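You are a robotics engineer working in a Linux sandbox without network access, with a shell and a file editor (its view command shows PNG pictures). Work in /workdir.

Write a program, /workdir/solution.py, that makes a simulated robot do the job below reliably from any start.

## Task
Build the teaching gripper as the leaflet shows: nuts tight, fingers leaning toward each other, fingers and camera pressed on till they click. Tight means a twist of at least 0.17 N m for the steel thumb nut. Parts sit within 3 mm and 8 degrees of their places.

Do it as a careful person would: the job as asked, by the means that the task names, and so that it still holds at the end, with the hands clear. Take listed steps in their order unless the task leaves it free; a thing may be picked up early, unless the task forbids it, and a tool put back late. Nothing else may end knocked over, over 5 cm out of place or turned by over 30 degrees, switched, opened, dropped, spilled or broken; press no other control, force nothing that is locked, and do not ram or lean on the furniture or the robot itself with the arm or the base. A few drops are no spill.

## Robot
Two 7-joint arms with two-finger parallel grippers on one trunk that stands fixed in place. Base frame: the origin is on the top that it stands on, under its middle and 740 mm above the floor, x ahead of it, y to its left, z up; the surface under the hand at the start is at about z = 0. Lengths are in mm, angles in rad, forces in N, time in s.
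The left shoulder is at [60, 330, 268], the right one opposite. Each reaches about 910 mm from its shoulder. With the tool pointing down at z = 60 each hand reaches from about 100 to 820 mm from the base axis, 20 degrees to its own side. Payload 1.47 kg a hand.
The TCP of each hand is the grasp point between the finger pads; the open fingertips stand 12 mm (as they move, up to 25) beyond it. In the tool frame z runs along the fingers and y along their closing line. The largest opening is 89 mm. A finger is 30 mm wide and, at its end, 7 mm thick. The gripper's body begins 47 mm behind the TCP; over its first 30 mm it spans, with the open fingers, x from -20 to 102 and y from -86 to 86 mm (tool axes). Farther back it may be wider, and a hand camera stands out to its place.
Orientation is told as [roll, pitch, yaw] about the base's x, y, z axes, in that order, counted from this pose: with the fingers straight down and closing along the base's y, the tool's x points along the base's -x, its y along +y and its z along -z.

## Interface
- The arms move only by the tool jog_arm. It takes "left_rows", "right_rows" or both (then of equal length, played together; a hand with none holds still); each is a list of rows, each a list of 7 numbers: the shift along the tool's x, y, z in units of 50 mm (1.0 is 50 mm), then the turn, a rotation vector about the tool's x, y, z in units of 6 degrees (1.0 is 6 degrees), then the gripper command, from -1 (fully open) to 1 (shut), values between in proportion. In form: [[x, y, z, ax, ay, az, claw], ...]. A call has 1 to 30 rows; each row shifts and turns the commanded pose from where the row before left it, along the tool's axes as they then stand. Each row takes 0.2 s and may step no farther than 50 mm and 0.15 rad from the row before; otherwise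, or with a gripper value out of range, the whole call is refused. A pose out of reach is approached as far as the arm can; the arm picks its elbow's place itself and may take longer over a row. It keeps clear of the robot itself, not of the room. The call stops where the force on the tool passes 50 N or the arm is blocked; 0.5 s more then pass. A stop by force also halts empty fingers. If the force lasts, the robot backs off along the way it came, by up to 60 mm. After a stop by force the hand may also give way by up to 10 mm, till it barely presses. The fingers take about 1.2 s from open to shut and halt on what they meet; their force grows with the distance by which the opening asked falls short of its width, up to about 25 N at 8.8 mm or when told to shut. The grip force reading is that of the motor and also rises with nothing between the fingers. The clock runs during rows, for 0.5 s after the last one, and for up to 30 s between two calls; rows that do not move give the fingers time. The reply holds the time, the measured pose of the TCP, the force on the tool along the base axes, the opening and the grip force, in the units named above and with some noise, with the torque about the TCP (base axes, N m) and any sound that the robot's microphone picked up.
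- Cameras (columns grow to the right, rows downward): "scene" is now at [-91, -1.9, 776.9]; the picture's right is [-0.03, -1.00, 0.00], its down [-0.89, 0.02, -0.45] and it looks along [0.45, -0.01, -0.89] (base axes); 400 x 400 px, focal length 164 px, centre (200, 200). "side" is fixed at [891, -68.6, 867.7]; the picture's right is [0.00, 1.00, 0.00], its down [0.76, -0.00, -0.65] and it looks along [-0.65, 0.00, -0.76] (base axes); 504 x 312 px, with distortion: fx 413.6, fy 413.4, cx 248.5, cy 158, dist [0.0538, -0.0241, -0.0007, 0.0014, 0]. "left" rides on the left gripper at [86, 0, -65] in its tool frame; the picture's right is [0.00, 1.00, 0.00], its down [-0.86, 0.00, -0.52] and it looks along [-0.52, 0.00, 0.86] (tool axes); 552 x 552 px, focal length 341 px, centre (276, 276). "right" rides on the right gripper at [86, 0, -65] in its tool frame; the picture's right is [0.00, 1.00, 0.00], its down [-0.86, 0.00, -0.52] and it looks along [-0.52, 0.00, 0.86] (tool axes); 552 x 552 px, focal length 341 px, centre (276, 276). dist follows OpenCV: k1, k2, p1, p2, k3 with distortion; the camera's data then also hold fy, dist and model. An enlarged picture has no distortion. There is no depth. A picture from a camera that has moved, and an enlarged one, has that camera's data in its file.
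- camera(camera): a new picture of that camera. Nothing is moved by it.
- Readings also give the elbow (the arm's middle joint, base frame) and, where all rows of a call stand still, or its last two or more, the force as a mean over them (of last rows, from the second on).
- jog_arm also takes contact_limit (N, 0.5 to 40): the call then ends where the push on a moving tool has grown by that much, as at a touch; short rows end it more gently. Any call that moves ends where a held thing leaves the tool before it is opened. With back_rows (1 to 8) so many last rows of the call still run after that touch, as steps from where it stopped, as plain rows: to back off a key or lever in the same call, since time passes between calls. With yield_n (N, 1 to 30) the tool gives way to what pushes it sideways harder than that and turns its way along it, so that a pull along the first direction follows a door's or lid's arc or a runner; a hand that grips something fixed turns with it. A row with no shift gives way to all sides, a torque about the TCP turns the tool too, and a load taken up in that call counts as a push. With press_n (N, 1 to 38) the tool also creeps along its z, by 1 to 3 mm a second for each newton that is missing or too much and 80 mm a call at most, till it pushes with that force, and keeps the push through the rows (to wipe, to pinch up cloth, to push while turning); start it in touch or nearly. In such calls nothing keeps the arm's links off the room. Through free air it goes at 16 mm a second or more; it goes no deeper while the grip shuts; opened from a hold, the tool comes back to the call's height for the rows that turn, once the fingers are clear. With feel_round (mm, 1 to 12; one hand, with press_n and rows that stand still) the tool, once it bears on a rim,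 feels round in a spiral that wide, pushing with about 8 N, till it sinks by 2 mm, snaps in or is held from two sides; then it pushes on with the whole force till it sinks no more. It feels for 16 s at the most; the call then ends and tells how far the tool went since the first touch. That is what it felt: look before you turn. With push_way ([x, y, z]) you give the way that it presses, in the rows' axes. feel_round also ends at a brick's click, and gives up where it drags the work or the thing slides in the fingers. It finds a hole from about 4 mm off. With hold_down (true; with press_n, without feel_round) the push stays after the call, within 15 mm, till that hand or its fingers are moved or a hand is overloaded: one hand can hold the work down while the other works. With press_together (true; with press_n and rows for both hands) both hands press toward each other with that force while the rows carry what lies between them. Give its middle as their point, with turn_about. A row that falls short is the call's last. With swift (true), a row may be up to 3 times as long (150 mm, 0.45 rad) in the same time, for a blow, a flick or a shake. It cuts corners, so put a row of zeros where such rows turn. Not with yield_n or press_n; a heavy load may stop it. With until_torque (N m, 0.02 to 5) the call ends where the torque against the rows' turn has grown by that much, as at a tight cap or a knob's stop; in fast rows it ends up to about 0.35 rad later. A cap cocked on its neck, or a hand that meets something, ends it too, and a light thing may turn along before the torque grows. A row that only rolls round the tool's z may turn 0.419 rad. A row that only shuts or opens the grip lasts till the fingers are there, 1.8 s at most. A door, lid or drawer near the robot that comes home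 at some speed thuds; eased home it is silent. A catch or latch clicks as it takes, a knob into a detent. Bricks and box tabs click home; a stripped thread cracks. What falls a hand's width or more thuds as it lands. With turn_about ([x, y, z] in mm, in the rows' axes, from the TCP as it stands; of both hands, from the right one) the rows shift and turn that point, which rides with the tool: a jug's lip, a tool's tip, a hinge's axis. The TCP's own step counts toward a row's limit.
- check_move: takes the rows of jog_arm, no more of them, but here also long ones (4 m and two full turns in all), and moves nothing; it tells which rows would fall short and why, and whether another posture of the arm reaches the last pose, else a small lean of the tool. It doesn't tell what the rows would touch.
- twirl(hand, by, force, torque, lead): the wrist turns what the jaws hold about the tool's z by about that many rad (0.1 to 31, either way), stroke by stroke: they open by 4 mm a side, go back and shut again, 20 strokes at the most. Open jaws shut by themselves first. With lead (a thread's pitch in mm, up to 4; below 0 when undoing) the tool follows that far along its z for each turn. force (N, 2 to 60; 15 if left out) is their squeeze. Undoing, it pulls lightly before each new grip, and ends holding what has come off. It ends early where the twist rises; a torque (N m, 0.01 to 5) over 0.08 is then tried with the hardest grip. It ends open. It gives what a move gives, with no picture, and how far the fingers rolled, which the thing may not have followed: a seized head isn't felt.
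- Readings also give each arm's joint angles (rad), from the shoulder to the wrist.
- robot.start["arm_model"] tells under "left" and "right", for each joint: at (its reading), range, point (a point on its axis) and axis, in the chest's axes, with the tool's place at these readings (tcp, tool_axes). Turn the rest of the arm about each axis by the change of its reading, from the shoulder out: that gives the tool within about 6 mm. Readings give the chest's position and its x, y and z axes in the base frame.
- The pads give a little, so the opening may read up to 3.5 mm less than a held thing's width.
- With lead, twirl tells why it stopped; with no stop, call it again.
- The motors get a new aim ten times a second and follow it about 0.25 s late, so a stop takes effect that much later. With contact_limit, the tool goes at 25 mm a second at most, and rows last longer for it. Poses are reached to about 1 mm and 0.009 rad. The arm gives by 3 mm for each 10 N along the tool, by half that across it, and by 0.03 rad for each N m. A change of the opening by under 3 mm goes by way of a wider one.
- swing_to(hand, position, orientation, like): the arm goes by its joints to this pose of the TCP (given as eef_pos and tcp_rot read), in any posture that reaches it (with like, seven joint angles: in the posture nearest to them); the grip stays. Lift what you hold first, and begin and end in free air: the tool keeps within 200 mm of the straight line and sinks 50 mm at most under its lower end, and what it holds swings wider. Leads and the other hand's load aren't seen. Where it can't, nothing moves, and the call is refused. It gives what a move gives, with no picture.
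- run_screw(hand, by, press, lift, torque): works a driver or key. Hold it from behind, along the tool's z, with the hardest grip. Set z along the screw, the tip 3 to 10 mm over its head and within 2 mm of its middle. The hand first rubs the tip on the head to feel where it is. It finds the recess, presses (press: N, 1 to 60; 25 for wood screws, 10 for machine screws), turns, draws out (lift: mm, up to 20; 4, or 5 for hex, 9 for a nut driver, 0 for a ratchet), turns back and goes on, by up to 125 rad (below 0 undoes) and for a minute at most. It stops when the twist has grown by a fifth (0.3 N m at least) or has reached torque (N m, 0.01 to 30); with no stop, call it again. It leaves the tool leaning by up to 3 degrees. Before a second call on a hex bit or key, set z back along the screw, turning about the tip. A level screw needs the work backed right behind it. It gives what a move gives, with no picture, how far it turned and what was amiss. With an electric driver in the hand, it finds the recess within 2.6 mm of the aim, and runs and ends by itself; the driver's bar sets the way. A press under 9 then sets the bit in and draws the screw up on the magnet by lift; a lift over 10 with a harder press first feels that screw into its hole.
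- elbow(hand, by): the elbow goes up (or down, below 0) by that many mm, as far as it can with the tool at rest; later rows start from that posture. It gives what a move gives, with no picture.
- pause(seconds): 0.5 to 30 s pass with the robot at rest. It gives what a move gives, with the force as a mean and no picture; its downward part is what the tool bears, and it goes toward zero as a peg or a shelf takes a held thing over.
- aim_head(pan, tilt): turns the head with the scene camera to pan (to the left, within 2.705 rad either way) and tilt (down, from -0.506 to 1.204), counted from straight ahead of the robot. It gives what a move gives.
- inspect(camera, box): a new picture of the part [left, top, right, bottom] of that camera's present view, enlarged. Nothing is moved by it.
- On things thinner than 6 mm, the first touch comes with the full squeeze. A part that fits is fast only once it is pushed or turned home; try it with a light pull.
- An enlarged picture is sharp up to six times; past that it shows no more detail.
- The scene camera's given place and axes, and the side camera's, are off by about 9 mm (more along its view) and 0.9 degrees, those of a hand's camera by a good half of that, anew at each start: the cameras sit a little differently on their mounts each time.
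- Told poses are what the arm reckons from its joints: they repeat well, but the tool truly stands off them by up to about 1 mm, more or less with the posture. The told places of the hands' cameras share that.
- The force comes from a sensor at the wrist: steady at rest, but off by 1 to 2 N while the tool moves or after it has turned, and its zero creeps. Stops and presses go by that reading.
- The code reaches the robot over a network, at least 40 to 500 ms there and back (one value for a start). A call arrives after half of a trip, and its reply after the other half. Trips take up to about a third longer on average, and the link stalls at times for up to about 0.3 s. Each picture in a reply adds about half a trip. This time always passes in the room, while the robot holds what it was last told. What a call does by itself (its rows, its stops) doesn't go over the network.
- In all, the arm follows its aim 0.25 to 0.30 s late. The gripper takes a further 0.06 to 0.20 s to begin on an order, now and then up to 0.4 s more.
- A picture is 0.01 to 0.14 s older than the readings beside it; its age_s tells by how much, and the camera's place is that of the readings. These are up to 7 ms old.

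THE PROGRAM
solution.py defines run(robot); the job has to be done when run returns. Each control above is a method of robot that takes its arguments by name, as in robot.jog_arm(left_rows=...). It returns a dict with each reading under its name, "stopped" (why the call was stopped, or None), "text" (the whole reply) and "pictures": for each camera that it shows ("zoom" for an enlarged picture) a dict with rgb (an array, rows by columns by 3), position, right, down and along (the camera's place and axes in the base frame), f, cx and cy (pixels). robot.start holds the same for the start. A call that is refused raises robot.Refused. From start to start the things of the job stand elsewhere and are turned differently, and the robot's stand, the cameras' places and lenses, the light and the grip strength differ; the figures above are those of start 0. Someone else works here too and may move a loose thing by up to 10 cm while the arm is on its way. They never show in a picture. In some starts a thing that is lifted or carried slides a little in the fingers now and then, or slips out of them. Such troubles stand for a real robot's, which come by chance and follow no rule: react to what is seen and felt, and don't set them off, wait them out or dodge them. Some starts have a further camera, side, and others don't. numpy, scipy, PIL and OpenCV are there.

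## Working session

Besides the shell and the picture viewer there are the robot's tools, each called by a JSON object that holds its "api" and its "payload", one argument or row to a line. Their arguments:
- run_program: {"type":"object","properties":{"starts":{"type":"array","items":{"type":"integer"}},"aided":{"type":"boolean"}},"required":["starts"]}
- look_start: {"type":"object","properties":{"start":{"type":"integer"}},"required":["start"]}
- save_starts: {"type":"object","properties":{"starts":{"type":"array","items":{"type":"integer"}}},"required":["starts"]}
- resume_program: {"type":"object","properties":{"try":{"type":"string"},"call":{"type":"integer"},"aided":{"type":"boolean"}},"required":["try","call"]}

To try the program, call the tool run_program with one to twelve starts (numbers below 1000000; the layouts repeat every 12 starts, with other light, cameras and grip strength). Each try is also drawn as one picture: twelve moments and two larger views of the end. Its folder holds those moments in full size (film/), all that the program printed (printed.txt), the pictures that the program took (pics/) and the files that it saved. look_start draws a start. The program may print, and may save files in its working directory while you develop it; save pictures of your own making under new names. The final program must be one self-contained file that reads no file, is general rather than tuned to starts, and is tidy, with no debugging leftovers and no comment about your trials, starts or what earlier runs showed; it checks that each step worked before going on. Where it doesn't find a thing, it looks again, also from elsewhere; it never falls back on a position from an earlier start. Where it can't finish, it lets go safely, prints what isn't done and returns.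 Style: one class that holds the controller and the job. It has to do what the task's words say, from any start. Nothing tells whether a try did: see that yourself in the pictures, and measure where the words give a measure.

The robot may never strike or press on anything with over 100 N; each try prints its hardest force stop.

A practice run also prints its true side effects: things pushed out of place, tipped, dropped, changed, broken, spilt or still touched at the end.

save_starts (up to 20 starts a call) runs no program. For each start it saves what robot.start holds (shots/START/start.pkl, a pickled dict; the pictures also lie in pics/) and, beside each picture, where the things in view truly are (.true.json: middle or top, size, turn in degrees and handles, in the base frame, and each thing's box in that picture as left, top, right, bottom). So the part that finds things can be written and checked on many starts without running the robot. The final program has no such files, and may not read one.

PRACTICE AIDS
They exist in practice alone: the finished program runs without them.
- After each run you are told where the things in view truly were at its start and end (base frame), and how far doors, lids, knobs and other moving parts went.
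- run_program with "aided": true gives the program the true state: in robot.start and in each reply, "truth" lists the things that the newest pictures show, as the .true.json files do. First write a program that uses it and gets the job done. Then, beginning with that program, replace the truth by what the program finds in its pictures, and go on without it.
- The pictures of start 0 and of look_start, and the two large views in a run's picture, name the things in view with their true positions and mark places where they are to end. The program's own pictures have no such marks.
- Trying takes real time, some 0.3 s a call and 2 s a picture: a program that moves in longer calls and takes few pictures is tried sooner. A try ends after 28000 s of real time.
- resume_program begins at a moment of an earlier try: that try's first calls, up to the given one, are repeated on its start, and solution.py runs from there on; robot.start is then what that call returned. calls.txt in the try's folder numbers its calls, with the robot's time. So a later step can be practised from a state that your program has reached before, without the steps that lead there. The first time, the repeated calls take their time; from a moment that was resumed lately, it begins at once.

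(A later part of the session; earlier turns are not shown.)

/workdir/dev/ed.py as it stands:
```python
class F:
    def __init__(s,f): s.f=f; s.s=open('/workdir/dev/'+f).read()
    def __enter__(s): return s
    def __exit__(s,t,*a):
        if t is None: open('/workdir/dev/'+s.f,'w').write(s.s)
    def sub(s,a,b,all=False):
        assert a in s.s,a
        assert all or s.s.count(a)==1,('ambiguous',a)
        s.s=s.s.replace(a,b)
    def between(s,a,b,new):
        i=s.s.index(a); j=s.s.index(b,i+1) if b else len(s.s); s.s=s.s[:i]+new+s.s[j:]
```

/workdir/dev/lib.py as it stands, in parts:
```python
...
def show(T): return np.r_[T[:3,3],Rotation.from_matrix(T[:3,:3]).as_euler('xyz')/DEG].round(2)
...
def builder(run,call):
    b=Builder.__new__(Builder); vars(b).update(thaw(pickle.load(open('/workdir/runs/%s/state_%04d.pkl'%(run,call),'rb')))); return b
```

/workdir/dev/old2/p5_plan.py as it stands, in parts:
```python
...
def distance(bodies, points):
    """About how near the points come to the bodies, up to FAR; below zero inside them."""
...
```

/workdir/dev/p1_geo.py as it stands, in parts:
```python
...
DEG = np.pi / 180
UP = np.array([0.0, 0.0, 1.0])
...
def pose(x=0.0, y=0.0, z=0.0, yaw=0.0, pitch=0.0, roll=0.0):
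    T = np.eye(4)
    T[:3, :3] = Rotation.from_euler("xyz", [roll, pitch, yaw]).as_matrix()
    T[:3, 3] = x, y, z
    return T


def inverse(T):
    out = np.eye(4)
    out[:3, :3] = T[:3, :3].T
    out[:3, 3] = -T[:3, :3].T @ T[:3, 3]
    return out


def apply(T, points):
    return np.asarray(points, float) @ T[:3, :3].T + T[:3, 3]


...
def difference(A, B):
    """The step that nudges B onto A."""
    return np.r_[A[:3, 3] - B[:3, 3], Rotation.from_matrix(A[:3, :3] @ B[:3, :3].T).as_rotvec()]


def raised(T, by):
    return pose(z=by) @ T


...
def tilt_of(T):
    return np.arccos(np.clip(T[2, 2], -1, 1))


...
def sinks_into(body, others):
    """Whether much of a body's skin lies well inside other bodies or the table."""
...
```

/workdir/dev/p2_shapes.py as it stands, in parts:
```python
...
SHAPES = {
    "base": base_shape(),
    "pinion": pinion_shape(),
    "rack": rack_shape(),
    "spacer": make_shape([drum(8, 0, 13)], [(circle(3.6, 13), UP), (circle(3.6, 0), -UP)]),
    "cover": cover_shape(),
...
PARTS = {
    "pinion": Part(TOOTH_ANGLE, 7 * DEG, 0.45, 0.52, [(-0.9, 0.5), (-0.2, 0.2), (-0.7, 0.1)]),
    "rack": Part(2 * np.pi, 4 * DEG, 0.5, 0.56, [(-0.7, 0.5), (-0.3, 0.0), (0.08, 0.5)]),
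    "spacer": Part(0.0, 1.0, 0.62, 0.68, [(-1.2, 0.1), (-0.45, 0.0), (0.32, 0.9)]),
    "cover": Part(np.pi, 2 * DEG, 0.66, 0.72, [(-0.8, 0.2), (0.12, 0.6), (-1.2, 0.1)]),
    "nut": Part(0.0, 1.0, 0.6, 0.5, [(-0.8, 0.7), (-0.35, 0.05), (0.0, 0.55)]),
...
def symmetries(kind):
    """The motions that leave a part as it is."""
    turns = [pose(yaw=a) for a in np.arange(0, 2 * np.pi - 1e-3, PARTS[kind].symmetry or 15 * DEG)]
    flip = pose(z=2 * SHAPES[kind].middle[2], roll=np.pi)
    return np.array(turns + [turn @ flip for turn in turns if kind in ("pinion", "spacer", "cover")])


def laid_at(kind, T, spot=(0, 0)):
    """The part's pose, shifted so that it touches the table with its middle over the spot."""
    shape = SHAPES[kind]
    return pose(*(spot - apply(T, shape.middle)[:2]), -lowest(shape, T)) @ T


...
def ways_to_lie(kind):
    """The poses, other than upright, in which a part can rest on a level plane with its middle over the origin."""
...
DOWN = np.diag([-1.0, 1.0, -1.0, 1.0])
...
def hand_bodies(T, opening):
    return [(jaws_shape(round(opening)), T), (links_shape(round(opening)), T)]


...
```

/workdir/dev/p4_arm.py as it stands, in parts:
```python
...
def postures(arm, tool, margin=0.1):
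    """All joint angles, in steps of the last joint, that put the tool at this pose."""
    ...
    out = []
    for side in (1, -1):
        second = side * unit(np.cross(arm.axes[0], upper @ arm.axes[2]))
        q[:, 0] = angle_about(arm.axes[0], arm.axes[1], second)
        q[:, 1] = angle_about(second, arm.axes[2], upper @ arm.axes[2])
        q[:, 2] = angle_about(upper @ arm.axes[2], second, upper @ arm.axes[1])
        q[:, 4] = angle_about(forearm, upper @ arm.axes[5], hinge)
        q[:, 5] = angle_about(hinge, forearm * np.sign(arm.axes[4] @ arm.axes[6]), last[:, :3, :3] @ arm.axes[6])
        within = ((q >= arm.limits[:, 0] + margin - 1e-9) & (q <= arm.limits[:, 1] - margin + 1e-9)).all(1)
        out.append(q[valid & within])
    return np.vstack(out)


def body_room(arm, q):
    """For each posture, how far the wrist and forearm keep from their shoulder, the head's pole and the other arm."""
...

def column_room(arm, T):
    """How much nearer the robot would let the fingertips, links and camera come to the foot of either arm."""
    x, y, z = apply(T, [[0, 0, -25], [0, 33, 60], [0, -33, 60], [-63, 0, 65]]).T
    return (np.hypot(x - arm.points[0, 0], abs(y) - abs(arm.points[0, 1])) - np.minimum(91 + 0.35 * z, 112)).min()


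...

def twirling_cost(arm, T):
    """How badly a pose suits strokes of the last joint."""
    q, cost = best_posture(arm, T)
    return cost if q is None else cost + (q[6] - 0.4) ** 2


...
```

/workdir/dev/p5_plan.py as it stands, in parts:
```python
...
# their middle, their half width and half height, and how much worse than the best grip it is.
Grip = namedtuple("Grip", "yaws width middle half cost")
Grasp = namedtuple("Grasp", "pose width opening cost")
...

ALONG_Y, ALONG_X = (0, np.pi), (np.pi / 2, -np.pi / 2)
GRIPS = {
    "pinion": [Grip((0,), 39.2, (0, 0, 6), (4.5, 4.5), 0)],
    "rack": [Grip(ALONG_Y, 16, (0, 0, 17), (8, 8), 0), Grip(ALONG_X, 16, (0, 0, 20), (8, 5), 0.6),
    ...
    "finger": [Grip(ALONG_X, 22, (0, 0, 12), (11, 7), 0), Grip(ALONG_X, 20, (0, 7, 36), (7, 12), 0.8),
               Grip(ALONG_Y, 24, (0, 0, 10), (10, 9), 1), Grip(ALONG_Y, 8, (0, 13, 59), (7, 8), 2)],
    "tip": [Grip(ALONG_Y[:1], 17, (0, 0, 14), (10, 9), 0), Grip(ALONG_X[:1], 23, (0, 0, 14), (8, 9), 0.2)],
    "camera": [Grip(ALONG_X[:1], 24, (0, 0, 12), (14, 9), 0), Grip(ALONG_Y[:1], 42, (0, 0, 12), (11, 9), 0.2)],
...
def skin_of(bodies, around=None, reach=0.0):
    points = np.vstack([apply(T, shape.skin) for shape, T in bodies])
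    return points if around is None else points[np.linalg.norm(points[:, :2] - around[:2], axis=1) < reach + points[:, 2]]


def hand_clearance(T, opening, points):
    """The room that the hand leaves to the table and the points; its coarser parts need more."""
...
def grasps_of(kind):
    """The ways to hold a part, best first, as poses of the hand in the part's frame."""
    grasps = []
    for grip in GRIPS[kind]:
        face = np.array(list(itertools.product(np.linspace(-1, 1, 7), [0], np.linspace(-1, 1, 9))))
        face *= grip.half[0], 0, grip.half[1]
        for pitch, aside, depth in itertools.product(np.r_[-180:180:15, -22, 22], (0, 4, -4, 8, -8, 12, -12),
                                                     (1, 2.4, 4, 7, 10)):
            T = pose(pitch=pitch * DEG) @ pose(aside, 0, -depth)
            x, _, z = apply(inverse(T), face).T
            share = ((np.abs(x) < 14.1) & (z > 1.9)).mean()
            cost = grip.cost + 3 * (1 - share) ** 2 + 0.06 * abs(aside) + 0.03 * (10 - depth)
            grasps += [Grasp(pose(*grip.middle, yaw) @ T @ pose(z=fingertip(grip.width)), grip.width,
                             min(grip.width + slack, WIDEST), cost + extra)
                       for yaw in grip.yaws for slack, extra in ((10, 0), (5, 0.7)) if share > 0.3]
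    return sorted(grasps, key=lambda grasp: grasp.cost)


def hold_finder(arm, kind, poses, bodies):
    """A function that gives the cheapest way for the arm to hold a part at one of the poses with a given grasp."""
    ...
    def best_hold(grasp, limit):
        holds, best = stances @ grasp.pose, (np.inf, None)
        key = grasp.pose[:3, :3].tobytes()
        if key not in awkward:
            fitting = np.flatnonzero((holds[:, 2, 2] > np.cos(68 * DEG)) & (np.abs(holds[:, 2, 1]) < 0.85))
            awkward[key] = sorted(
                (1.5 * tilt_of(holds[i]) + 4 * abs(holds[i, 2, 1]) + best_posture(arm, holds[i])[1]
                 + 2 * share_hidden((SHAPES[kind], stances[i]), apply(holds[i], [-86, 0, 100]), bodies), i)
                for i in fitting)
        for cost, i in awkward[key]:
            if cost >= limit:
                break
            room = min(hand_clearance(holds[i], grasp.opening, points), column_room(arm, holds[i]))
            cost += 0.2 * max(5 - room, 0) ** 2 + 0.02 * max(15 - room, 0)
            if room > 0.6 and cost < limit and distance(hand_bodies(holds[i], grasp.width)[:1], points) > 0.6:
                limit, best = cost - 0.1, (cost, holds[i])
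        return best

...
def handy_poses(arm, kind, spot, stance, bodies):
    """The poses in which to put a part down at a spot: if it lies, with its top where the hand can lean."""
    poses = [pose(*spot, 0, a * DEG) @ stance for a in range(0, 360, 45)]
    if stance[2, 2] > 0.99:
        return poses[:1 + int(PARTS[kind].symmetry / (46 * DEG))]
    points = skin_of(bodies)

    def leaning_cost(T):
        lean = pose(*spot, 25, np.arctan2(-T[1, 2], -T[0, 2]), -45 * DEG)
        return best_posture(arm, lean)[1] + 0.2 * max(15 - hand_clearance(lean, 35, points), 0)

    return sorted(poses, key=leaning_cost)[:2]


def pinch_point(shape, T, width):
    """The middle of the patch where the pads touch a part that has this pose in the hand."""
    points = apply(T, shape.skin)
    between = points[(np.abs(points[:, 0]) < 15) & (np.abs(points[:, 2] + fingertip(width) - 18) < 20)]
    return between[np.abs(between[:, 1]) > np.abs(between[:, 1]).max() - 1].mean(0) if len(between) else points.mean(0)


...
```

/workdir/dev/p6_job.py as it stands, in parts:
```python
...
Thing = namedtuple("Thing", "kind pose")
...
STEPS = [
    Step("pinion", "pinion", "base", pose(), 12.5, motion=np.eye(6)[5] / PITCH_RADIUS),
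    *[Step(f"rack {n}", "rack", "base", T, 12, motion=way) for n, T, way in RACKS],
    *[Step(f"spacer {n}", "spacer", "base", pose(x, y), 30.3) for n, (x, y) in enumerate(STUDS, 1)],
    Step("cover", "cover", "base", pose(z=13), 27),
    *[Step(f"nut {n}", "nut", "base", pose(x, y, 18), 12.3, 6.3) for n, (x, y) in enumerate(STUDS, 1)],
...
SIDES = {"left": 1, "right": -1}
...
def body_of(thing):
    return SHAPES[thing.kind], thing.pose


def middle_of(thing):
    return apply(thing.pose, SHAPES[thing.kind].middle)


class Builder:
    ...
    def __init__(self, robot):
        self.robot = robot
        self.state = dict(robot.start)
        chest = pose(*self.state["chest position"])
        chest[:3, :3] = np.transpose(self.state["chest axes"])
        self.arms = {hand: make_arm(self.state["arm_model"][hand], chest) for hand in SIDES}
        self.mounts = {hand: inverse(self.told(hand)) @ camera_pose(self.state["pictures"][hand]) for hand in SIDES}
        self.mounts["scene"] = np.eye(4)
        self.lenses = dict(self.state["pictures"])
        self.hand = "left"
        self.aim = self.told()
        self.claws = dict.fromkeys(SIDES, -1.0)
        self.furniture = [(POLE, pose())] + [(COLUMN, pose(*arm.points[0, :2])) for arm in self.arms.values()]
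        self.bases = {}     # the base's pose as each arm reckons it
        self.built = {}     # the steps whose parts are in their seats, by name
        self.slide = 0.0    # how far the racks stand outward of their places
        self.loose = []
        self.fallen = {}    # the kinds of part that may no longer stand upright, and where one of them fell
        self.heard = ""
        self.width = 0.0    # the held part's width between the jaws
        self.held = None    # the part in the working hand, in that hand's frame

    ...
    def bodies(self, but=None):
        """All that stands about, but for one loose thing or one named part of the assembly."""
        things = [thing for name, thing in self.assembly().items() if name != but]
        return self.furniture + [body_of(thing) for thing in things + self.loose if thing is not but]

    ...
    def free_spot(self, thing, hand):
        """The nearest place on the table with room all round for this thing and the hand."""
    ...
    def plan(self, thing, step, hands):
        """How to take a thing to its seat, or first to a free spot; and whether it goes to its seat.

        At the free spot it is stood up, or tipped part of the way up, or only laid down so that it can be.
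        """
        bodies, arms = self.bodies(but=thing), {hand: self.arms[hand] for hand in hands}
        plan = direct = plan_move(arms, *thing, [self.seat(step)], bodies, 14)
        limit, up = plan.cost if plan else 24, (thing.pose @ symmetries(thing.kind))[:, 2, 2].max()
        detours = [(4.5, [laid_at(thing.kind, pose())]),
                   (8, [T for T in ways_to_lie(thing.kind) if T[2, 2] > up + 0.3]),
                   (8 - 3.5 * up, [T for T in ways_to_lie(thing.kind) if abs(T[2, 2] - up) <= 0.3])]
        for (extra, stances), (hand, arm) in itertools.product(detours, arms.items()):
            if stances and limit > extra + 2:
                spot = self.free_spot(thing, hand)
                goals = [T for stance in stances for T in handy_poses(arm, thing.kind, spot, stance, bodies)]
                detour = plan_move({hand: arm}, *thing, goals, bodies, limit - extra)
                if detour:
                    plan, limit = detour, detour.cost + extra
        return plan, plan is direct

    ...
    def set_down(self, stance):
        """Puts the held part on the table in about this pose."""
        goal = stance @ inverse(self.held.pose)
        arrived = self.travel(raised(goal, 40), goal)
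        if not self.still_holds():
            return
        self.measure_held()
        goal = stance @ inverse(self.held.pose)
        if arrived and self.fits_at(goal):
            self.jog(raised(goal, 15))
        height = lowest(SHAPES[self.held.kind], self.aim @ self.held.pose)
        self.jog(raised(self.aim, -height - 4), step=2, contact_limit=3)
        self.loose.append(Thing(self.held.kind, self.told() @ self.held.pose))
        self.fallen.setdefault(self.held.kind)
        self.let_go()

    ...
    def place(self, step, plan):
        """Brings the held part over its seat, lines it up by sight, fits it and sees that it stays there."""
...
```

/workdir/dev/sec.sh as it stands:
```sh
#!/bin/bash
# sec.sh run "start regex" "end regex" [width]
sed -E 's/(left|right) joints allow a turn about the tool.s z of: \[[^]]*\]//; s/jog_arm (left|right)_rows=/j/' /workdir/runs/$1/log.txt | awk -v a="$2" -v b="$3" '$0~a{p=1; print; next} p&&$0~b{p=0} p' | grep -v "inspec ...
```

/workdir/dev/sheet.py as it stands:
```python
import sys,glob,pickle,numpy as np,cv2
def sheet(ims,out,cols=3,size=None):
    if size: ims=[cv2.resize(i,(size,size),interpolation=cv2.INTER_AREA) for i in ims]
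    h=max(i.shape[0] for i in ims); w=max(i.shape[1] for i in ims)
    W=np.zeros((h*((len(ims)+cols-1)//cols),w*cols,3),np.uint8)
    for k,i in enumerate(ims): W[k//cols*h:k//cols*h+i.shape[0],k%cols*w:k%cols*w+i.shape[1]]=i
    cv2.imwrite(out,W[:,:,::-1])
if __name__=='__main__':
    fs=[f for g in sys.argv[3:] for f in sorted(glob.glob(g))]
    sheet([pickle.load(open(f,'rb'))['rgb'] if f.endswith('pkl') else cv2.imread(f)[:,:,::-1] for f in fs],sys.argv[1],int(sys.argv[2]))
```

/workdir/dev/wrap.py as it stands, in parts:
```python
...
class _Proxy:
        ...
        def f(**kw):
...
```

```bash
cd /workdir/dev; mkdir -p old3; cp p*.py old3/; python - <<'E'
from ed import F
with F('p4_arm.py') as f:
    f.between('def column_room','def twirling_cost','''def column_room(arm, T, opening):
    """How much nearer the robot would let the fingertips, links and camera come to the foot of either arm."""
    jaws = [[0, side * (opening / 2 + out), z] for out, z in ((4, -25), (31, 60)) for side in (1, -1)]
    x, y, z = apply(T, jaws + [[-78, 0, 65]]).T
    return (np.hypot(x - arm.points[0, 0], abs(y) - abs(arm.points[0, 1])) - np.minimum(78 + 0.75 * z, 98)).min()


def joint_room(arm, q):
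    """How far the joints are from their ends; the elbow's fold is left to body_room."""
    return np.minimum(q - arm.limits[:, 0], arm.limits[:, 1] + np.eye(7)[3] - q)


def posture_costs(arm, q):
    """How awkward each posture is: twisted out of the arm's plane, near a joint's end or stretched."""
    return (0.7 * q[:, 2] ** 2 + 0.4 * q[:, 4] ** 2 + 0.08 * q[:, 0] ** 2 + 0.03 * q[:, 6] ** 2
            + 8 * (np.maximum(0.5 - joint_room(arm, q), 0) ** 2).sum(1) + 3 * np.maximum(1.6 - q[:, 3], 0) ** 2)


def best_posture(arm, T, near=None):
    """The easiest posture for a pose of the hand, or the one nearest to given angles, and its cost."""
    q = postures(arm, T @ DOWN)
    room = body_room(arm, q) if len(q) else np.zeros(0)
    q, room = q[room > 0], room[room > 0]
    if not len(q):
        return None, np.inf
    costs = posture_costs(arm, q)
    best = (costs if near is None else ((q - near) ** 2).sum(1)).argmin()
    return q[best], costs[best] + max(1.5 - room[best] / 40, 0) ** 2 + sum(likeness(T, other) for other in arm.barred)


def likeness(A, B):
    """How alike two poses of the hand are in the wrist's place, in the hand's place and in its turn."""
    wrist, hand = apply(A, 300 * UP) - apply(B, 300 * UP), difference(A, B) / np.repeat([70, 1], 3)
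    return 2.5 * np.exp(-wrist @ wrist / 60 ** 2) + 1.5 * np.exp(-hand @ hand)


''')
    f.sub('''        within = ((q >= arm.limits[:, 0] + margin - 1e-9) & (q <= arm.limits[:, 1] - margin + 1e-9)).all(1)
        out.append(q[valid & within])''','''        out.append(q[valid & (joint_room(arm, q) > margin - 1e-9).all(1)])''')
with F('p5_plan.py') as f:
    f.sub('column_room(arm, holds[i])','column_room(arm, holds[i], grasp.opening)')
E
cat > t.py <<'E'
from lib import *
import time,warnings; warnings.filterwarnings("ignore","Gimbal")
b=builder('014_start19',577); step=[s for s in STEPS if s.name=='nut 4'][0]
base=[t for t in b.loose if t.kind!='nut']
def P(th,step=step):
    b.loose=base+[th]; t=time.time(); plan,direct=b.plan(th,step,SIDES)
    print(th.kind,show(th.pose).round(),direct,plan and (plan.hand,'%.1f g%.1f'%(plan.cost,plan.grasp.cost),str(show(plan.pick).round()),str(show(plan.place).round()),str(best_posture(b.arms[plan.hand],plan.pick)[0].round(1))),'%.0fs'%(time.time()-t))
    return plan,direct
if __name__=='__main__':
  for xy in ((149,-348),(160,-353),(140,-239),(157,-240),(140,-211),(187,-294),(194,-372)): P(Thing('nut',pose(*xy)))
E
cp t.py t_p.py; python t.py
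```

```text
nut [ 149. -348.    0.    0.    0.    0.] True ('right', '5.6 g1.3', '[ 161. -351.   31.    0.  -30.  165.]', '[ 313.   99.   94.    0.  -30. -150.]', '[-0.3 -0.4  0.   3.1  0.   1.   0. ]') 4s
nut [ 160. -353.    0.    0.    0.    0.] True ('right', '4.3 g0.9', '[ 164. -354.   32.    0.  -30.  165.]', '[ 306.   94.   95.    0.  -30. -150.]', '[-0.3 -0.4  0.   3.1  0.   1.   0. ]') 3s
nut [ 140. -239.    0.    0.    0.    0.] True ('right', '3.8 g0.9', '[ 143. -236.   32.    0.  -30. -135.]', '[ 306.   94.   95.    0.  -30. -150.]', '[ 0.8 -0.3  0.1  3.   0.   0.9  0. ]') 3s
nut [ 157. -240.    0.    0.    0.    0.] True ('right', '3.6 g0.9', '[ 160. -237.   32.    0.  -30. -135.]', '[ 306.   94.   95.    0.  -30. -150.]', '[ 0.6 -0.2  0.2  3.   0.   0.9 -0.1]') 4s
nut [ 140. -211.    0.    0.    0.    0.] True ('right', '3.5 g0.9', '[ 143. -208.   32.    0.  -30. -135.]', '[ 306.   94.   95.    0.  -30. -150.]', '[ 0.9 -0.2  0.   2.9  0.1  0.9  0.1]') 4s
nut [ 187. -294.    0.    0.    0.    0.] True ('right', '3.5 g0.9', '[ 191. -293.   32.    0.  -30. -165.]', '[ 306.   94.   95.    0.  -30. -150.]', '[ 0.3 -0.2  0.   3.   0.   0.9  0. ]') 4s
nut [ 194. -372.    0.    0.    0.    0.] True ('right', '3.5 g0.9', '[ 198. -373.   32.    0.  -30.  165.]', '[ 306.   94.   95.    0.  -30. -150.]', '[-0.2 -0.2 -0.1  2.9 -0.   0.9  0. ]') 3s
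```

```bash
cd /workdir/dev; python - <<'E'
from ed import F
with F('p6_job.py') as f:
    f.sub('(8 - 3.5 * up, [T','(12 - 4 * up, [T')
with F('p5_plan.py') as f:
    f.sub('4 * abs(holds[i, 2, 1]) + best_posture(arm, holds[i])[1]','4 * abs(holds[i, 2, 1]) + reaching_cost(arm, holds[i])')
    f.sub('return best_posture(arm, lean)[1] +','return reaching_cost(arm, lean) +')
with F('p4_arm.py') as f:
    f.sub('def twirling_cost','''def reaching_cost(arm, T):
    """How awkward it is to reach a pose and, with a leaning hand, to draw back from it."""
    poses = [T, raised(T @ pose(z=75), 50)] if tilt_of(T) > 25 * DEG else [T]
    return max(best_posture(arm, each)[1] for each in poses)


def twirling_cost''')
E
cat > t_chain.py <<'E'
from lib import *
import time,warnings; warnings.filterwarnings("ignore","Gimbal")
b=builder('016_start39',45); all0=list(b.loose)
rng=np.random.default_rng(int(sys.argv[1]))
for name in sys.argv[2:]:
    i=[s.name for s in STEPS].index(name); step=STEPS[i]; b.built={s.name:s for s in STEPS[:i]}
    base=[t for t in all0 if t.kind not in {s.kind for s in STEPS[:i+1]}]
    home=[t for t in all0 if t.kind==step.kind][0]
    for W in ways_to_lie(step.kind):
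        b.loose=base
        while True:
            th=Thing(step.kind,pose(*(home.pose[:2,3]+rng.uniform(-50,50,2)),0,rng.uniform(0,6.3))@W)
            if distance([body_of(th)],skin_of(b.bodies()))>12 and not sinks_into(body_of(th),b.bodies()): break
        print(name,show(th.pose).round())
        for k in range(5):
            b.loose=base+[th]; t=time.time(); plan,direct=b.plan(th,step,SIDES)
            if not plan: print('   NOPLAN'); break
            th=Thing(th.kind,plan.place@inverse(plan.pick)@th.pose)
            print('   ',direct,plan.hand,'%.1f g%.1f w%d'%(plan.cost,plan.grasp.cost,plan.grasp.width),show(plan.pick)[2:].round(),show(plan.place)[2:].round(),'up %.1f'%th.pose[2,2],'%.0fs'%(time.time()-t),flush=True)
            if direct: break
E
(timeout 560 python t_chain.py 0 "nut 4" "spacer 4" "tip 2" camera > b.txt 2>&1 &); timeout 560 python t_chain.py 0 "finger 2"; cat b.txt
```

```text
finger 2 [416. 325.  11. 180.  89. 149.]
    False left 2.5 g1.3 w24 [ 29.   0.  -1. 149.] [ 29.   0.  -1. 135.] up -0.0 4s
    False left 2.5 g1.3 w24 [ 29.   0.  -1. 135.] [ 29.   0.  -1. 135.] up -0.0 3s
    False left 2.5 g1.3 w24 [ 29.   0.  -1. 135.] [ 29.   0.  -1. 135.] up -0.0 2s
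    False left 2.5 g1.3 w24 [ 29.   0.  -1. 135.] [ 29.   0.  -1. 135.] up -0.0 2s
    False left 2.5 g1.3 w24 [ 29.   0.  -1. 135.] [ 29.   0.  -1. 135.] up -0.0 2s
finger 2 [430. 311.  11. 180. -89.  15.]
    False left 2.5 g1.3 w24 [  29.    0.   -1. -165.] [  29.    0.   -1. -135.] up -0.0 3s
    True left 8.0 g3.3 w8 [28. -0. 61. 45.] [144.   0. -30.  -0.] up 1.0 1s
finger 2 [471. 305.  19. 113.   0.  10.]
    False left 2.1 g0.1 w22 [ 29.   0.  -7. -80.] [ 29.   0.  -7. -45.] up -0.4 6s
    False left 1.7 g0.1 w22 [ 29.   0.   7. 135.] [ 29.   0.   7. 180.] up -0.4 5s
    False left 1.6 g0.1 w22 [ 29.   0.   7. 180.] [ 29.   0.   7. 180.] up -0.4 5s
    False left 1.6 g0.1 w22 [ 29.   0.   7. 180.] [ 29.   0.   7. 180.] up -0.4 4s
    False left 1.6 g0.1 w22 [ 29.   0.   7. 180.] [ 29.   0.   7. 180.] up -0.4 4s
finger 2 [ 431.  317.   12.  -80.    0. -126.]
    True left 6.0 g0.7 w22 [ 31.  -0.  35. -36.] [ 98.   0. -45. -90.] up 1.0 1s
nut 4 [ 251. -289.   16. -180.    0. -165.]
    False right 3.6 g1.1 w24 [  29.    0.  -15. -165.] [  29.    0.  -15. -105.] up -1.0 15s
    False right 1.6 g0.5 w24 [  27.    0.    0. -165.] [  27.    0.    0. -165.] up -1.0 15s
```

```bash
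cd /workdir/dev; pkill -f t_chain; cat > t.py <<'E'
from lib import *
import time,warnings; warnings.filterwarnings("ignore","Gimbal")
for k in PARTS: print(k,[str(show(T).round()) for T in ways_to_lie(k)])
b=builder('016_start39',45); b.loose=[]
for kind,T in [('nut',T) for T in ways_to_lie('nut')]+[('finger',T) for T in ways_to_lie('finger')]+[('finger',pose())]:
    ok={}
    for g in grasps_of(kind):
        for S in symmetries(kind):
            H=T@S@g.pose
            if H[2,2]>np.cos(68*DEG) and abs(H[2,1])<.85:
                r=hand_clearance(H,g.opening,np.array([[999,999,0.]]))
                if r>.6 and distance(hand_bodies(g.pose, g.width + 3), SHAPES[kind].skin) > 0:
                    key=(g.width,*np.round(g.pose[:3,2],1).tolist()); c=g.cost+.2*max(5-r,0)**2+1.5*tilt_of(H)+4*abs(H[2,1])
                    ok[key]=min(ok.get(key,99),round(float(c),1))
    print(kind,show(T).round()); print('  ',' '.join('w%d:%d=%.0f'%(k[0],np.degrees(np.arctan2(k[1]+k[2],k[3])),v) for k,v in sorted(ok.items(),key=lambda kv:(kv[0][0],np.arctan2(kv[0][1]+kv[0][2],kv[0][3]))) if v<7.5))
E
python t.py
```

```text
pinion ['[-6.  1. 20. 90. 77. 77.]', '[-6.  0. 20. -0. 90.  0.]']
rack ['[  5. -36.  32. 180. -45. 180.]', '[ -7. -43.  10. -90.  72. -72.]', '[ 20. -36.  34.   0. -90.   0.]']
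spacer ['[  6.  -1.   8. -90. -79.  79.]']
cover []
nut ['[ -0.   0.  16. 180.   0. 180.]', '[-6.  2.  7. 26. 52. 13.]', '[-8.  3. 12. 90. 71. 71.]']
finger ['[-34.  -4.  11. 180.  89. 180.]', '[ 34.  -4.  11. 180. -89. 180.]', '[  0.  33.  19. 113.   0.   0.]', '[  0. -35.  12. -80.   0.   0.]']
tip ['[  0. -12.   8. -90.   0.   0.]', '[-12.   0.  12.  -0.  90.   0.]', '[ -0.   0.  24. 180.   0. 180.]']
camera ['[-15.   0.  12.  -0.  90.   0.]', '[ -0.   0.  31. 180.   0. 180.]', '[   0.   -9.   30. -145.    0.    0.]', '[  -2.   -8.   31. -150.    9.  -32.]', '[  -5.   -6.   31. -156.   19.  -75.]', '[   2.   -8.   31. -150.   -9.   32.]', '[   5.   -6.   31. -156.  -19.   75.]', '[  0. -15.  21. -90.   0.   0.]']
nut [ -0.   0.  16. 180.   0. 180.]
   w24:-163=2 w24:-150=2 w24:-135=3 w24:-119=3 w24:150=2 w24:163=2 w24:180=0
nut [-6.  2.  7. 26. 52. 13.]
   w24:-90=2 w24:-73=1 w24:-60=0 w24:-45=1 w24:-29=1 w24:-23=2 w24:-16=2 w24:0=2 w24:23=2 w24:29=1 w24:45=1 w24:60=0 w24:73=1 w24:90=2 w24:106=2 w24:119=2
nut [-8.  3. 12. 90. 71. 71.]
   w24:-119=2 w24:-106=1 w24:-90=0 w24:-73=1 w24:-60=2 w24:-45=2 w24:-29=3 w24:60=2 w24:73=1 w24:90=0 w24:106=1 w24:119=2 w24:135=2 w24:150=3
finger [-34.  -4.  11. 180.  89. 180.]
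   w8:-106=4 w8:-90=3 w8:-73=4 w8:-60=7 w8:-29=5 w24:-150=4 w24:-135=3 w24:-119=3 w24:-106=2 w24:-90=1 w24:-73=2 w24:-60=3 w24:-45=3
finger [ 34.  -4.  11. 180. -89. 180.]
   w8:29=5 w8:60=7 w8:73=4 w8:90=3 w8:106=4 w24:45=3 w24:60=3 w24:73=2 w24:90=1 w24:106=2 w24:119=3 w24:135=3 w24:150=4
finger [  0.  33.  19. 113.   0.   0.]
   w20:-180=4 w20:60=4 w20:73=3 w20:90=2 w20:106=1 w20:119=1 w20:135=2 w20:150=3 w20:163=4 w22:-180=2 w22:60=2 w22:73=2 w22:90=1 w22:106=0 w22:119=0 w22:135=1 w22:150=2 w22:163=2
finger [  0. -35.  12. -80.   0.   0.]
   w20:-135=4 w20:-119=3 w20:-106=2 w20:-90=1 w20:-73=1 w20:-60=2 w20:-45=3 w20:-29=4 w20:-23=4 w20:-16=4 w22:-135=2 w22:-119=2 w22:-106=1 w22:-90=0 w22:-73=0 w22:-60=1 w22:-45=2 w22:-29=2 w22:-23=2 w22:-16=2
finger [0. 0. 0. 0. 0. 0.]
   w8:-60=4 w8:-45=4 w8:-29=3 w8:-23=3 w8:-16=3 w8:0=2 w8:16=3 w8:23=3 w8:29=3 w8:45=4 w8:60=4 w20:-60=2 w20:-45=2 w20:-29=2 w20:-23=2 w20:-16=1 w20:0=1 w20:16=1 w20:23=2 w20:29=2 w20:45=2 w20:60=2 w22:-60=3 w22:-45=2 w22:-29=1 w22:-23=1 w22:-16=1 w22:0=0 w22:16=1 w22:23=1 w22:29=1 w22:45=2 w22:60=3
```

```bash
cd /workdir/dev; cat > t.py <<'E'
from lib import *
import time,warnings; warnings.filterwarnings("ignore","Gimbal")
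b=builder('016_start39',45); i=13; step=STEPS[i]; b.built={s.name:s for s in STEPS[:i]}
b.loose=[t for t in b.loose if t.kind not in {s.kind for s in STEPS[:i+1]}]
W=ways_to_lie('finger')[2]; th=Thing('finger',pose(450,300)@W); arm=b.arms['left']; bodies=b.bodies(); pts=skin_of(bodies)
spot=b.free_spot(th,'left'); print(spot,[(t.kind,t.pose[:2,3]) for t in b.loose],show(b.furniture[-1][1]))
for a in range(0,360,45):
    print(a,[(round(float(reaching_cost(arm,pose(*spot,30,a*DEG,p*DEG))),1),round(float(hand_clearance(pose(*spot,50,a*DEG,p*DEG),32,pts)))) for p in (-45,-55,-65,45,55,65)])
print([show(T) for T in handy_poses(arm,'finger',spot,W,bodies)])
E
python t.py
```

```text
[435. 300.] [('camera', array([453.314,  89.36 ])), ('tip', array([247.123,  96.018])), ('tip', array([265.501,  55.096]))] [533.91  70.2    4.75   0.    -0.09  -0.96]
0 [(3.8, -5), (5.4, -19), (inf, -35), (1.2, -35), (1.6, -41), (3.0, -40)]
45 [(1.3, -1), (1.3, -19), (1.8, -35), (0.4, 26), (0.4, 26), (0.5, 26)]
90 [(0.3, -1), (0.3, -19), (0.3, -35), (0.6, 26), (0.7, 26), (0.8, 26)]
135 [(0.1, -11), (0.1, -19), (0.4, -35), (0.8, 26), (1.1, 26), (1.2, 26)]
180 [(0.0, -35), (0.5, -19), (1.9, -35), (3.8, -5), (5.5, -30), (inf, -49)]
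225 [(0.1, -1), (0.1, -19), (0.2, -35), (1.0, 26), (1.0, 26), (1.3, 19)]
270 [(0.4, -1), (0.4, -19), (0.4, -35), (0.5, 26), (0.6, 26), (0.7, 26)]
315 [(1.2, -1), (1.1, -19), (1.4, -35), (0.5, 6), (0.5, -35), (0.7, -58)]
[array([401.8 , 300.  ,  18.67, 113.33,  -0.  ,  90.  ]), array([411.53, 323.47,  18.67, 113.33,   0.  ,  45.  ])]
```

```bash
cd /workdir/dev; python - <<'E'
from ed import F
with F('p5_plan.py') as f:
    f.between('    def leaning_cost(T):','def pinch_point','''    def leaning_cost(way):
        lean = pose(*spot, 40, np.arctan2(way[1], way[0]), 55 * DEG)
        return reaching_cost(arm, lean) + 0.2 * max(15 - hand_clearance(lean, 35, points), 0)

    return sorted(poses, key=lambda T: leaning_cost(T[:3, 2]) + 0.5 * min(leaning_cost(-T[:3, 2]), 5))[:2]


''')
    f.sub('if it lies, with its top where the hand can lean','if it lies, so that the hand can lean over its ends')
    f.sub('"yaws width middle half cost"','"turns width middle half cost"')
    f.sub('ALONG_Y, ALONG_X = (0, np.pi), (np.pi / 2, -np.pi / 2)\n','''ALONG_X = [pose(yaw=np.pi / 2), pose(yaw=-np.pi / 2)]
ALONG_Y = [pose(), pose(yaw=np.pi)]
ALONG_Z = [pose(roll=np.pi / 2), pose(roll=-np.pi / 2)]
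''')
    f.sub('Grip((0,),','Grip(ALONG_Y[:1],',True)
    f.sub('Grip(ALONG_Y, 8, (0, 13, 59), (7, 8), 2)]','Grip(ALONG_Z, 68, (0, 10, 34), (6, 3), 1)]')
    f.sub('pose(*grip.middle, yaw) @ T','pose(*grip.middle) @ turn @ T')
    f.sub('for yaw in grip.yaws','for turn in grip.turns')
E
./sec.sh 016_start34 "FIT192 " "#1527" 200 | grep "^#" | tail -8
(timeout 560 python t_chain.py 0 "nut 4" "spacer 4" "tip 2" > b.txt 2>&1 &); timeout 560 python t_chain.py 0 "finger 2" camera; cat b.txt
```

```text
#1971 j15 t5586 [334.6, 141.4, 155.1] [-0.3 20.2 -9.3] F[-0.2, -0.1, -0.2] M[0.0, -0.02, 0.03] op 52.1 gf 0.0 stops so far: 1, the hardest at 50 N
#1973 j3 t5590 [334.5, 141.4, 155.1] [-0.3 20.2 -9.3] F[-0.21, -0.1, -0.1] M[0.01, -0.04, 0.01] op 28.9 gf 0.0 stops so far: 1, the hardest at 50 N
#1974 SHORT of {'right_rows': 19} right hand would fall short: row 12, 13, 14, 15, 16, 17, 18, 19 (row 12: the arm would meet the other arm; short by 8.0 mm and 0.087 rad; no clear posture reaches the
#1975 SHORT of {'right_rows': 19} right hand would fall short: row 9, 10, 11, 12, 13, 14, 15, 16, 17, 18, 19 (row 9: the arm would meet the other arm; short by 4.0 mm and 0.087 rad; no clear posture r
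#1977 j11 t5594 [333.9, 140.6, 340.5] [-0.3 20.2 -9.3] F[-0.5, 0.2, -0.3] M[-0.04, -0.07, 0.03] op 28.9 gf 0.1 stops so far: 1, the hardest at 50 N
#1978 swing_to {'like': [1.54, 0.43, -0.34, 2.23, -1.02, 0.3, -1.3]} REFUSED it found no way there; nothing moved
#1980 j30 t5604 [505.3, -460.9, 339.0] [ -3.    3.1 -80.1] F[-0.2, -1.5, 0.5] M[0.26, -0.06, -0.02] op 28.9 gf 0.1 stops so far: 1, the hardest at 50 N
#1981 j27 t5610 [172.0, -711.1, 327.6] [   0.     0.3 -129.9] F[-0.51, -2.8, 1.01] M[0.47, -0.08, -0.01] op 28.9 gf 0.0 stops so far: 1, the hardest at 50 N
finger 2 [416. 325.  11. 180.  89. 149.]
    False left 2.6 g1.0 w68 [  20.   -1.    0. -121.] [ 20.  -1.   0. -45.] up -0.0 5s
    True left 9.0 g3.7 w24 [34. -0. 46. 45.] [ 92.  -0. -45. 180.] up 1.0 3s
finger 2 [430. 311.  11. 180. -89.  15.]
    False left 2.5 g1.0 w68 [ 20.  -1.  -0. -75.] [ 20.  -1.  -0. 180.] up -0.0 5s
    False left 2.5 g1.0 w68 [ 20.  -1.  -0. 180.] [ 20.  -1.  -0. 180.] up -0.0 4s
    False left 2.5 g1.0 w68 [ 20.  -1.  -0. 180.] [ 20.  -1.  -0. 180.] up -0.0 4s
    False left 2.5 g1.0 w68 [ 20.  -1.  -0. 180.] [ 20.  -1.  -0. 180.] up -0.0 4s
    False left 2.5 g1.0 w68 [ 20.  -1.  -0. 180.] [ 20.  -1.  -0. 180.] up -0.0 4s
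finger 2 [471. 305.  19. 113.   0.  10.]
    False left 1.9 g0.1 w22 [ 29.   0.  -7. -80.] [29.  0. -7. 90.] up -0.4 5s
    False left 1.8 g0.1 w22 [29.  0. -7. 90.] [29.  0. -7. 90.] up -0.4 6s
    False left 1.8 g0.1 w22 [29.  0. -7. 90.] [29.  0. -7. 90.] up -0.4 6s
    False left 1.8 g0.1 w22 [29.  0. -7. 90.] [29.  0. -7. 90.] up -0.4 6s
    False left 1.8 g0.1 w22 [29.  0. -7. 90.] [29.  0. -7. 90.] up -0.4 6s
finger 2 [ 431.  317.   12.  -80.    0. -126.]
    True left 6.0 g0.7 w22 [ 31.  -0.  35. -36.] [ 98.   0. -45. -90.] up 1.0 1s
camera [449.  78.  12.   0.  90.   0.]
    False left 3.3 g0.6 w42 [28. -0. 15. -0.] [28.  0. 15. 90.] up 0.0 6s
    True left 6.4 g1.0 w42 [25.  0. 68. 90.] [ 67.  -0. -22. 180.] up 1.0 3s
camera [ 472.   78.   31. -180.    0. -131.]
    False left 5.6 g0.2 w24 [ 32.   0. -30. -41.] [29.  0. 60. 90.] up 0.0 12s
    True left 9.0 g2.9 w24 [ 38.   0. -30.  90.] [76. -0. 60. 90.] up 1.0 6s
camera [ 484.   95.   30. -145.    0.  112.]
    False right 3.8 g0.2 w24 [  34.   -0.   25. -158.] [ 34.  -0. -30. -90.] up 0.0 6s
    True right 9.5 g2.5 w24 [ 35.   0. -30.  90.] [ 74.   0.  60. -90.] up 1.0 8s
camera [ 447.  122.   31. -150.    9.  -54.]
    False left 4.7 g0.2 w24 [33. 10. 30. 41.] [ 34.  -0. -30.  90.] up 0.0 8s
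    True left 9.2 g2.7 w24 [ 37.   0. -30. -90.] [75. -0. 60. 90.] up 1.0 7s
camera [ 447.   95.   31. -156.   19.   42.]
    False left 6.1 g0.4 w24 [ 36. -20. -19. -42.] [ 34.   0.  45. -90.] up 0.0 14s
    True left 9.3 g2.7 w24 [ 37.   0. -30. -90.] [75. -0. 60. 90.] up 1.0 9s
camera [ 466.   80.   31. -150.   -9.  173.]
    False left 4.4 g0.2 w24 [ 35.   9. -15.  81.] [ 32.   0.  45. -90.] up 0.0 11s
    True left 9.3 g2.7 w24 [ 37.   0. -30. -90.] [75. -0. 60. 90.] up 1.0 11s
camera [ 485.   63.   31. -156.  -19.  -60.]
    False left 7.8 g2.1 w24 [ 41. -23.  33.  17.] [ 31.  -0. -30.  90.] up 0.0 13s
    True left 9.3 g2.7 w24 [ 37.   0. -30. -90.] [75. -0. 60. 90.] up 1.0 11s
camera [397. 119.  21. -90.   0. -76.]
    False left 1.3 g0.2 w24 [  36.    0.    0. -166.] [36.  0.  0. 90.] up 0.0 8s
    True left 9.5 g1.7 w24 [ 37.  -0.  45. -90.] [ 73.   0. -45. -90.] up 1.0 6s
nut 4 [ 251. -289.   16. -180.    0. -165.]
    False right 3.6 g1.1 w24 [  29.    0.  -15. -165.] [  29.    0.  -15. -105.] up -1.0 19s
    False right 1.6 g0.5 w24 [  27.    0.    0. -165.] [  27.    0.    0. -165.] up -1.0 14s
    False right 1.6 g0.5 w24 [  27.    0.    0. -165.] [  27.    0.    0. -165.] up -1.0 16s
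    False right 1.6 g0.5 w24 [  27.   -0.    0. -165.] [  27.    0.    0. -165.] up -1.0 16s
    False right 1.6 g0.5 w24 [  27.   -0.    0. -165.] [  27.    0.    0. -165.] up -1.0 15s
nut 4 [ 184. -230.    7.   26.   52.  -18.]
    True right 5.2 g0.6 w24 [ 30.   6.  56. -43.] [  91.    0.    0. -135.] up 1.0 5s
nut 4 [ 256. -244.   12.   90.   71.  -93.]
    False right 4.8 g0.2 w24 [ 33.   4.  15. 178.] [ 33.   3. -19. 162.] up 0.6 10s
    True right 4.7 g0.9 w24 [ 32.  -3. -11. -16.] [  93.    0.   45. -120.] up 1.0 8s
spacer 4 [ 359. -137.    8.  -90.  -79.   80.]
    False right 6.6 g1.3 w16 [32.  4. 30. -8.] [ 32.  -4.  30. -58.] up -0.0 23s
    False right 2.2 g0.2 w16 [ 29.   4.   0. 124.] [ 29.   4.   0. 169.] up -0.0 17s
    False right 2.1 g0.2 w16 [ 29.   4.   0. 169.] [ 29.   4.   0. 169.] up -0.0 24s
    False right 2.1 g0.2 w16 [ 29.   4.   0. 169.] [ 29.   4.   0. 169.] up -0.0 24s
```

```bash
cd /workdir/dev; python - <<'E'
from ed import F
with F('p6_job.py') as f:
    f.between('        detours = [(4.5','        for (extra, stances)','''        detours = [(4.5, [laid_at(thing.kind, pose())]), (8, [T for T in ways_to_lie(thing.kind) if T[2, 2] > up + 0.3])]
        if np.linalg.norm(middle_of(thing) - self.put_at) > 30:
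            detours.append((9 - 4 * up, [T for T in ways_to_lie(thing.kind) if abs(T[2, 2] - up) <= 0.3]))
''')
    f.sub('''        self.heard = ""
        self.width''','''        self.put_at = np.zeros(3)
        self.heard = ""
        self.width''')
    f.sub('''        self.fallen.setdefault(self.held.kind)
''','''        self.put_at = middle_of(self.loose[-1])
        self.fallen.setdefault(self.held.kind)
''')
E
sed -i 's/^        print(name,show/        b.put_at=np.zeros(3); print(name,show/; s/^            if direct: break/            b.put_at=middle_of(th)\n            if direct: break/' t_chain.py
(timeout 400 python t_chain.py 0 "nut 4" "spacer 4" > b.txt 2>&1 &); timeout 400 python t_chain.py 0 "finger 2" "tip 2" "rack 2" pinion; cat b.txt
```

```text
finger 2 [416. 325.  11. 180.  89. 149.]
    False left 2.6 g1.0 w68 [  20.   -1.    0. -121.] [ 20.  -1.   0. -45.] up -0.0 11s
    True left 9.0 g3.7 w24 [34. -0. 46. 45.] [ 92.  -0. -45. 180.] up 1.0 5s
finger 2 [430. 311.  11. 180. -89.  15.]
    False left 2.5 g1.0 w68 [ 20.  -1.  -0. -75.] [ 20.  -1.  -0. 180.] up -0.0 10s
   NOPLAN
finger 2 [471. 305.  19. 113.   0.  10.]
    False left 1.9 g0.1 w22 [ 29.   0.  -7. -80.] [29.  0. -7. 90.] up -0.4 11s
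   NOPLAN
finger 2 [ 431.  317.   12.  -80.    0. -126.]
    True left 6.0 g0.7 w22 [ 31.  -0.  35. -36.] [ 98.   0. -45. -90.] up 1.0 2s
tip 2 [259.  72.   8. -90.   0.  -0.]
    True left 8.9 g3.0 w23 [28. -0. 68. 90.] [150.  -0. -22.  90.] up 1.0 7s
tip 2 [235. 140.  12.  23.  90.   0.]
    False left 1.9 g0.3 w17 [ 30.   0.   0. -23.] [30.  0.  0. 90.] up 0.0 9s
    True left 7.3 g1.0 w17 [28. -0. 60. 90.] [147.  -0. -30. 180.] up 1.0 6s
tip 2 [233. 103.  24. 180.   0. -64.]
    False left 1.6 g0.2 w17 [ 28.   0.   0. 116.] [28.  0.  0. 90.] up -1.0 19s
    False left 11.2 g1.5 w17 [ 29.   0. -30.  90.] [27.  0. 60. 90.] up 0.0 16s
    True right 6.4 g1.0 w17 [ 28.   0.  60. -90.] [147.  -0. -30. 180.] up 1.0 4s
rack 2 [174. 179.  32. 180. -45. 104.]
    False left 5.9 g0.3 w16 [ 36.  -0.  15. -76.] [  45.    0.   60. -135.] up 0.0 9s
    True left 5.7 g0.6 w16 [32. -0. 68. 45.] [ 79.   0. -22.  -0.] up 1.0 1s
rack 2 [232. 155.  10. -90.  72. -51.]
    False left 10.9 g2.1 w16 [ 32. -18.   0.  39.] [ 32. -18.   0. 108.] up 0.0 3s
   NOPLAN
rack 2 [225. 165.  34. 163. -90.   0.]
    False left 1.9 g0.0 w16 [ 49.  -0.   0. -17.] [49.  0.  0. 90.] up 0.0 4s
    True left 6.3 g0.6 w16 [32. -0. 68. 90.] [ 79.   0. -22.  -0.] up 1.0 1s
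nut 4 [ 251. -289.   16. -180.    0. -165.]
    False right 3.6 g1.1 w24 [  29.    0.  -15. -165.] [  29.    0.  -15. -105.] up -1.0 38s
   NOPLAN
nut 4 [ 184. -230.    7.   26.   52.  -18.]
    True right 5.2 g0.6 w24 [ 30.   6.  56. -43.] [  91.    0.    0. -135.] up 1.0 10s
nut 4 [ 256. -244.   12.   90.   71.  -93.]
    False right 2.5 g0.2 w24 [ 33.   4. -15. 176.] [ 33.   4. -15. 160.] up -0.0 20s
    True right 8.9 g1.8 w24 [ 31.   7.  60. 168.] [ 90.   0. -30.  -0.] up 1.0 13s
spacer 4 [ 359. -137.    8.  -90.  -79.   80.]
    False right 6.6 g1.3 w16 [32.  4. 30. -8.] [ 32.  -4.  30. -58.] up -0.0 26s
    False right 2.1 g0.2 w16 [ 29.   4.   0. 169.] [ 29.   4.   0. 169.] up -0.0 30s
tip 2 [ 211.  144.    8.  -90.    0. -165.]
    True left 6.8 g1.6 w23 [ 31.   0. -30. 105.] [138.  -0.  60.  90.] up 1.0 4s
tip 2 [215.  86.  12. -10.  90.   0.]
    False left 1.5 g0.3 w17 [30.  0.  0. 10.] [30.  0.  0. 90.] up 0.0 13s
    True left 7.3 g1.0 w17 [28.  0. 60. 90.] [147.  -0. -30. 180.] up 1.0 6s
tip 2 [210. 113.  24. 180.   0.  54.]
    False left 1.8 g0.2 w17 [28.  0.  0. 54.] [28.  0.  0. 90.] up -1.0 19s
    False left 1.5 g0.2 w17 [28.  0.  0. 90.] [28.  0.  0. 90.] up -1.0 19s
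    False left 1.5 g0.2 w17 [28.  0.  0. 90.] [28.  0.  0. 90.] up -1.0 18s
    False left 1.5 g0.2 w17 [28.  0.  0. 90.] [28.  0.  0. 90.] up -1.0 17s
    False left 1.5 g0.2 w17 [28.  0.  0. 90.] [28.  0.  0. 90.] up -1.0 17sTraceback (most recent call last):
  File "/workdir/dev/t_chain.py", line 8, in <module>
    home=[t for t in all0 if t.kind==step.kind][0]
         ~~~~~~~~~~~~~~~~~~~~~~~~~~~~~~~~~~~~~~^^^
IndexError: list index out of range
```

```bash
cd /workdir/dev; pkill -f t_chain; cat > t.py <<'E'
from lib import *
import time,warnings; warnings.filterwarnings("ignore","Gimbal")
b=builder('016_start39',45); b.loose=[]; arm=b.arms['right']; bodies=b.bodies()
W=ways_to_lie('nut'); spot=np.array([375,-330.])
A=hold_finder(arm,'nut',[pose(*spot)@W[0]],bodies); G=handy_poses(arm,'nut',spot,W[2],bodies); print([T[:3,2] for T in G])
B=hold_finder(arm,'nut',G,bodies)
for g in grasps_of('nut'):
    p=round(np.degrees(np.arctan2(g.pose[0,2],g.pose[2,2])))
    if p in (-120,150) and g.opening>33:
        a,c=A(g,20)[0],B(g,20)[0]
        if min(a,c)<99: print(p,apply(inverse(g.pose),[0,0,10]).round(1),round(g.cost,1),round(a,1),round(c,1))
E
python t.py
```

```text
[array([ 0.442, -0.897, -0.   ]), array([ 0.321,  0.947, -0.   ])]
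-120 [ -0.    0.  -21.3] 0.3 inf 3.8
-120 [ -4.    0.  -18.3] 0.3 inf 5.6
-120 [ -4.    0.  -21.3] 0.5 inf 1.9
-120 [ -8.    0.  -18.3] 0.6 inf 1.9
150 [  8.    0.  -18.3] 0.6 inf 4.4
-120 [  0.    0.  -22.9] 0.7 inf 1.9
-120 [ -8.    0.  -21.3] 0.8 inf 1.8
150 [ 12.    0.  -15.3] 0.8 inf 3.2
150 [  8.    0.  -21.3] 0.9 inf 3.2
150 [ 12.    0.  -18.3] 0.9 inf 3.1
-120 [ -4.    0.  -22.9] 1.0 inf 1.8
-120 [  4.    0.  -22.9] 1.0 inf 5.6
-120 [-12.    0.  -15.3] 1.0 inf 2.3
-120 [-12.    0.  -18.3] 1.1 inf 1.8
-120 [ -8.    0.  -22.9] 1.2 inf 1.7
-120 [ 12.    0.  -21.3] 1.3 3.0 inf
150 [-12.    0.  -21.3] 1.3 1.0 inf
150 [ -8.    0.  -22.9] 1.3 1.6 inf
150 [  8.    0.  -22.9] 1.3 inf 3.2
-120 [  0.    0.  -24.3] 1.5 inf 1.9
150 [ -4.    0.  -24.3] 1.5 3.2 inf
150 [  4.    0.  -24.3] 1.5 inf 5.4
-120 [-12.    0.  -21.3] 1.6 inf 1.7
150 [ 12.    0.  -21.3] 1.6 inf 3.1
-120 [ 12.    0.  -22.9] 1.6 2.3 inf
150 [-12.    0.  -22.9] 1.6 0.9 inf
-120 [ -4.    0.  -24.3] 1.7 inf 1.8
-120 [  4.    0.  -24.3] 1.7 inf 2.6
150 [ -8.    0.  -24.3] 1.8 1.0 inf
150 [  8.    0.  -24.3] 1.8 inf 3.2
-120 [ -8.    0.  -24.3] 2.0 inf 1.7
150 [-12.    0.  -24.3] 2.0 0.9 inf
150 [ 12.    0.  -22.9] 2.2 inf 3.1
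-120 [ 12.    0.  -24.3] 2.3 2.3 inf
-120 [-12.    0.  -22.9] 2.4 inf 1.7
```

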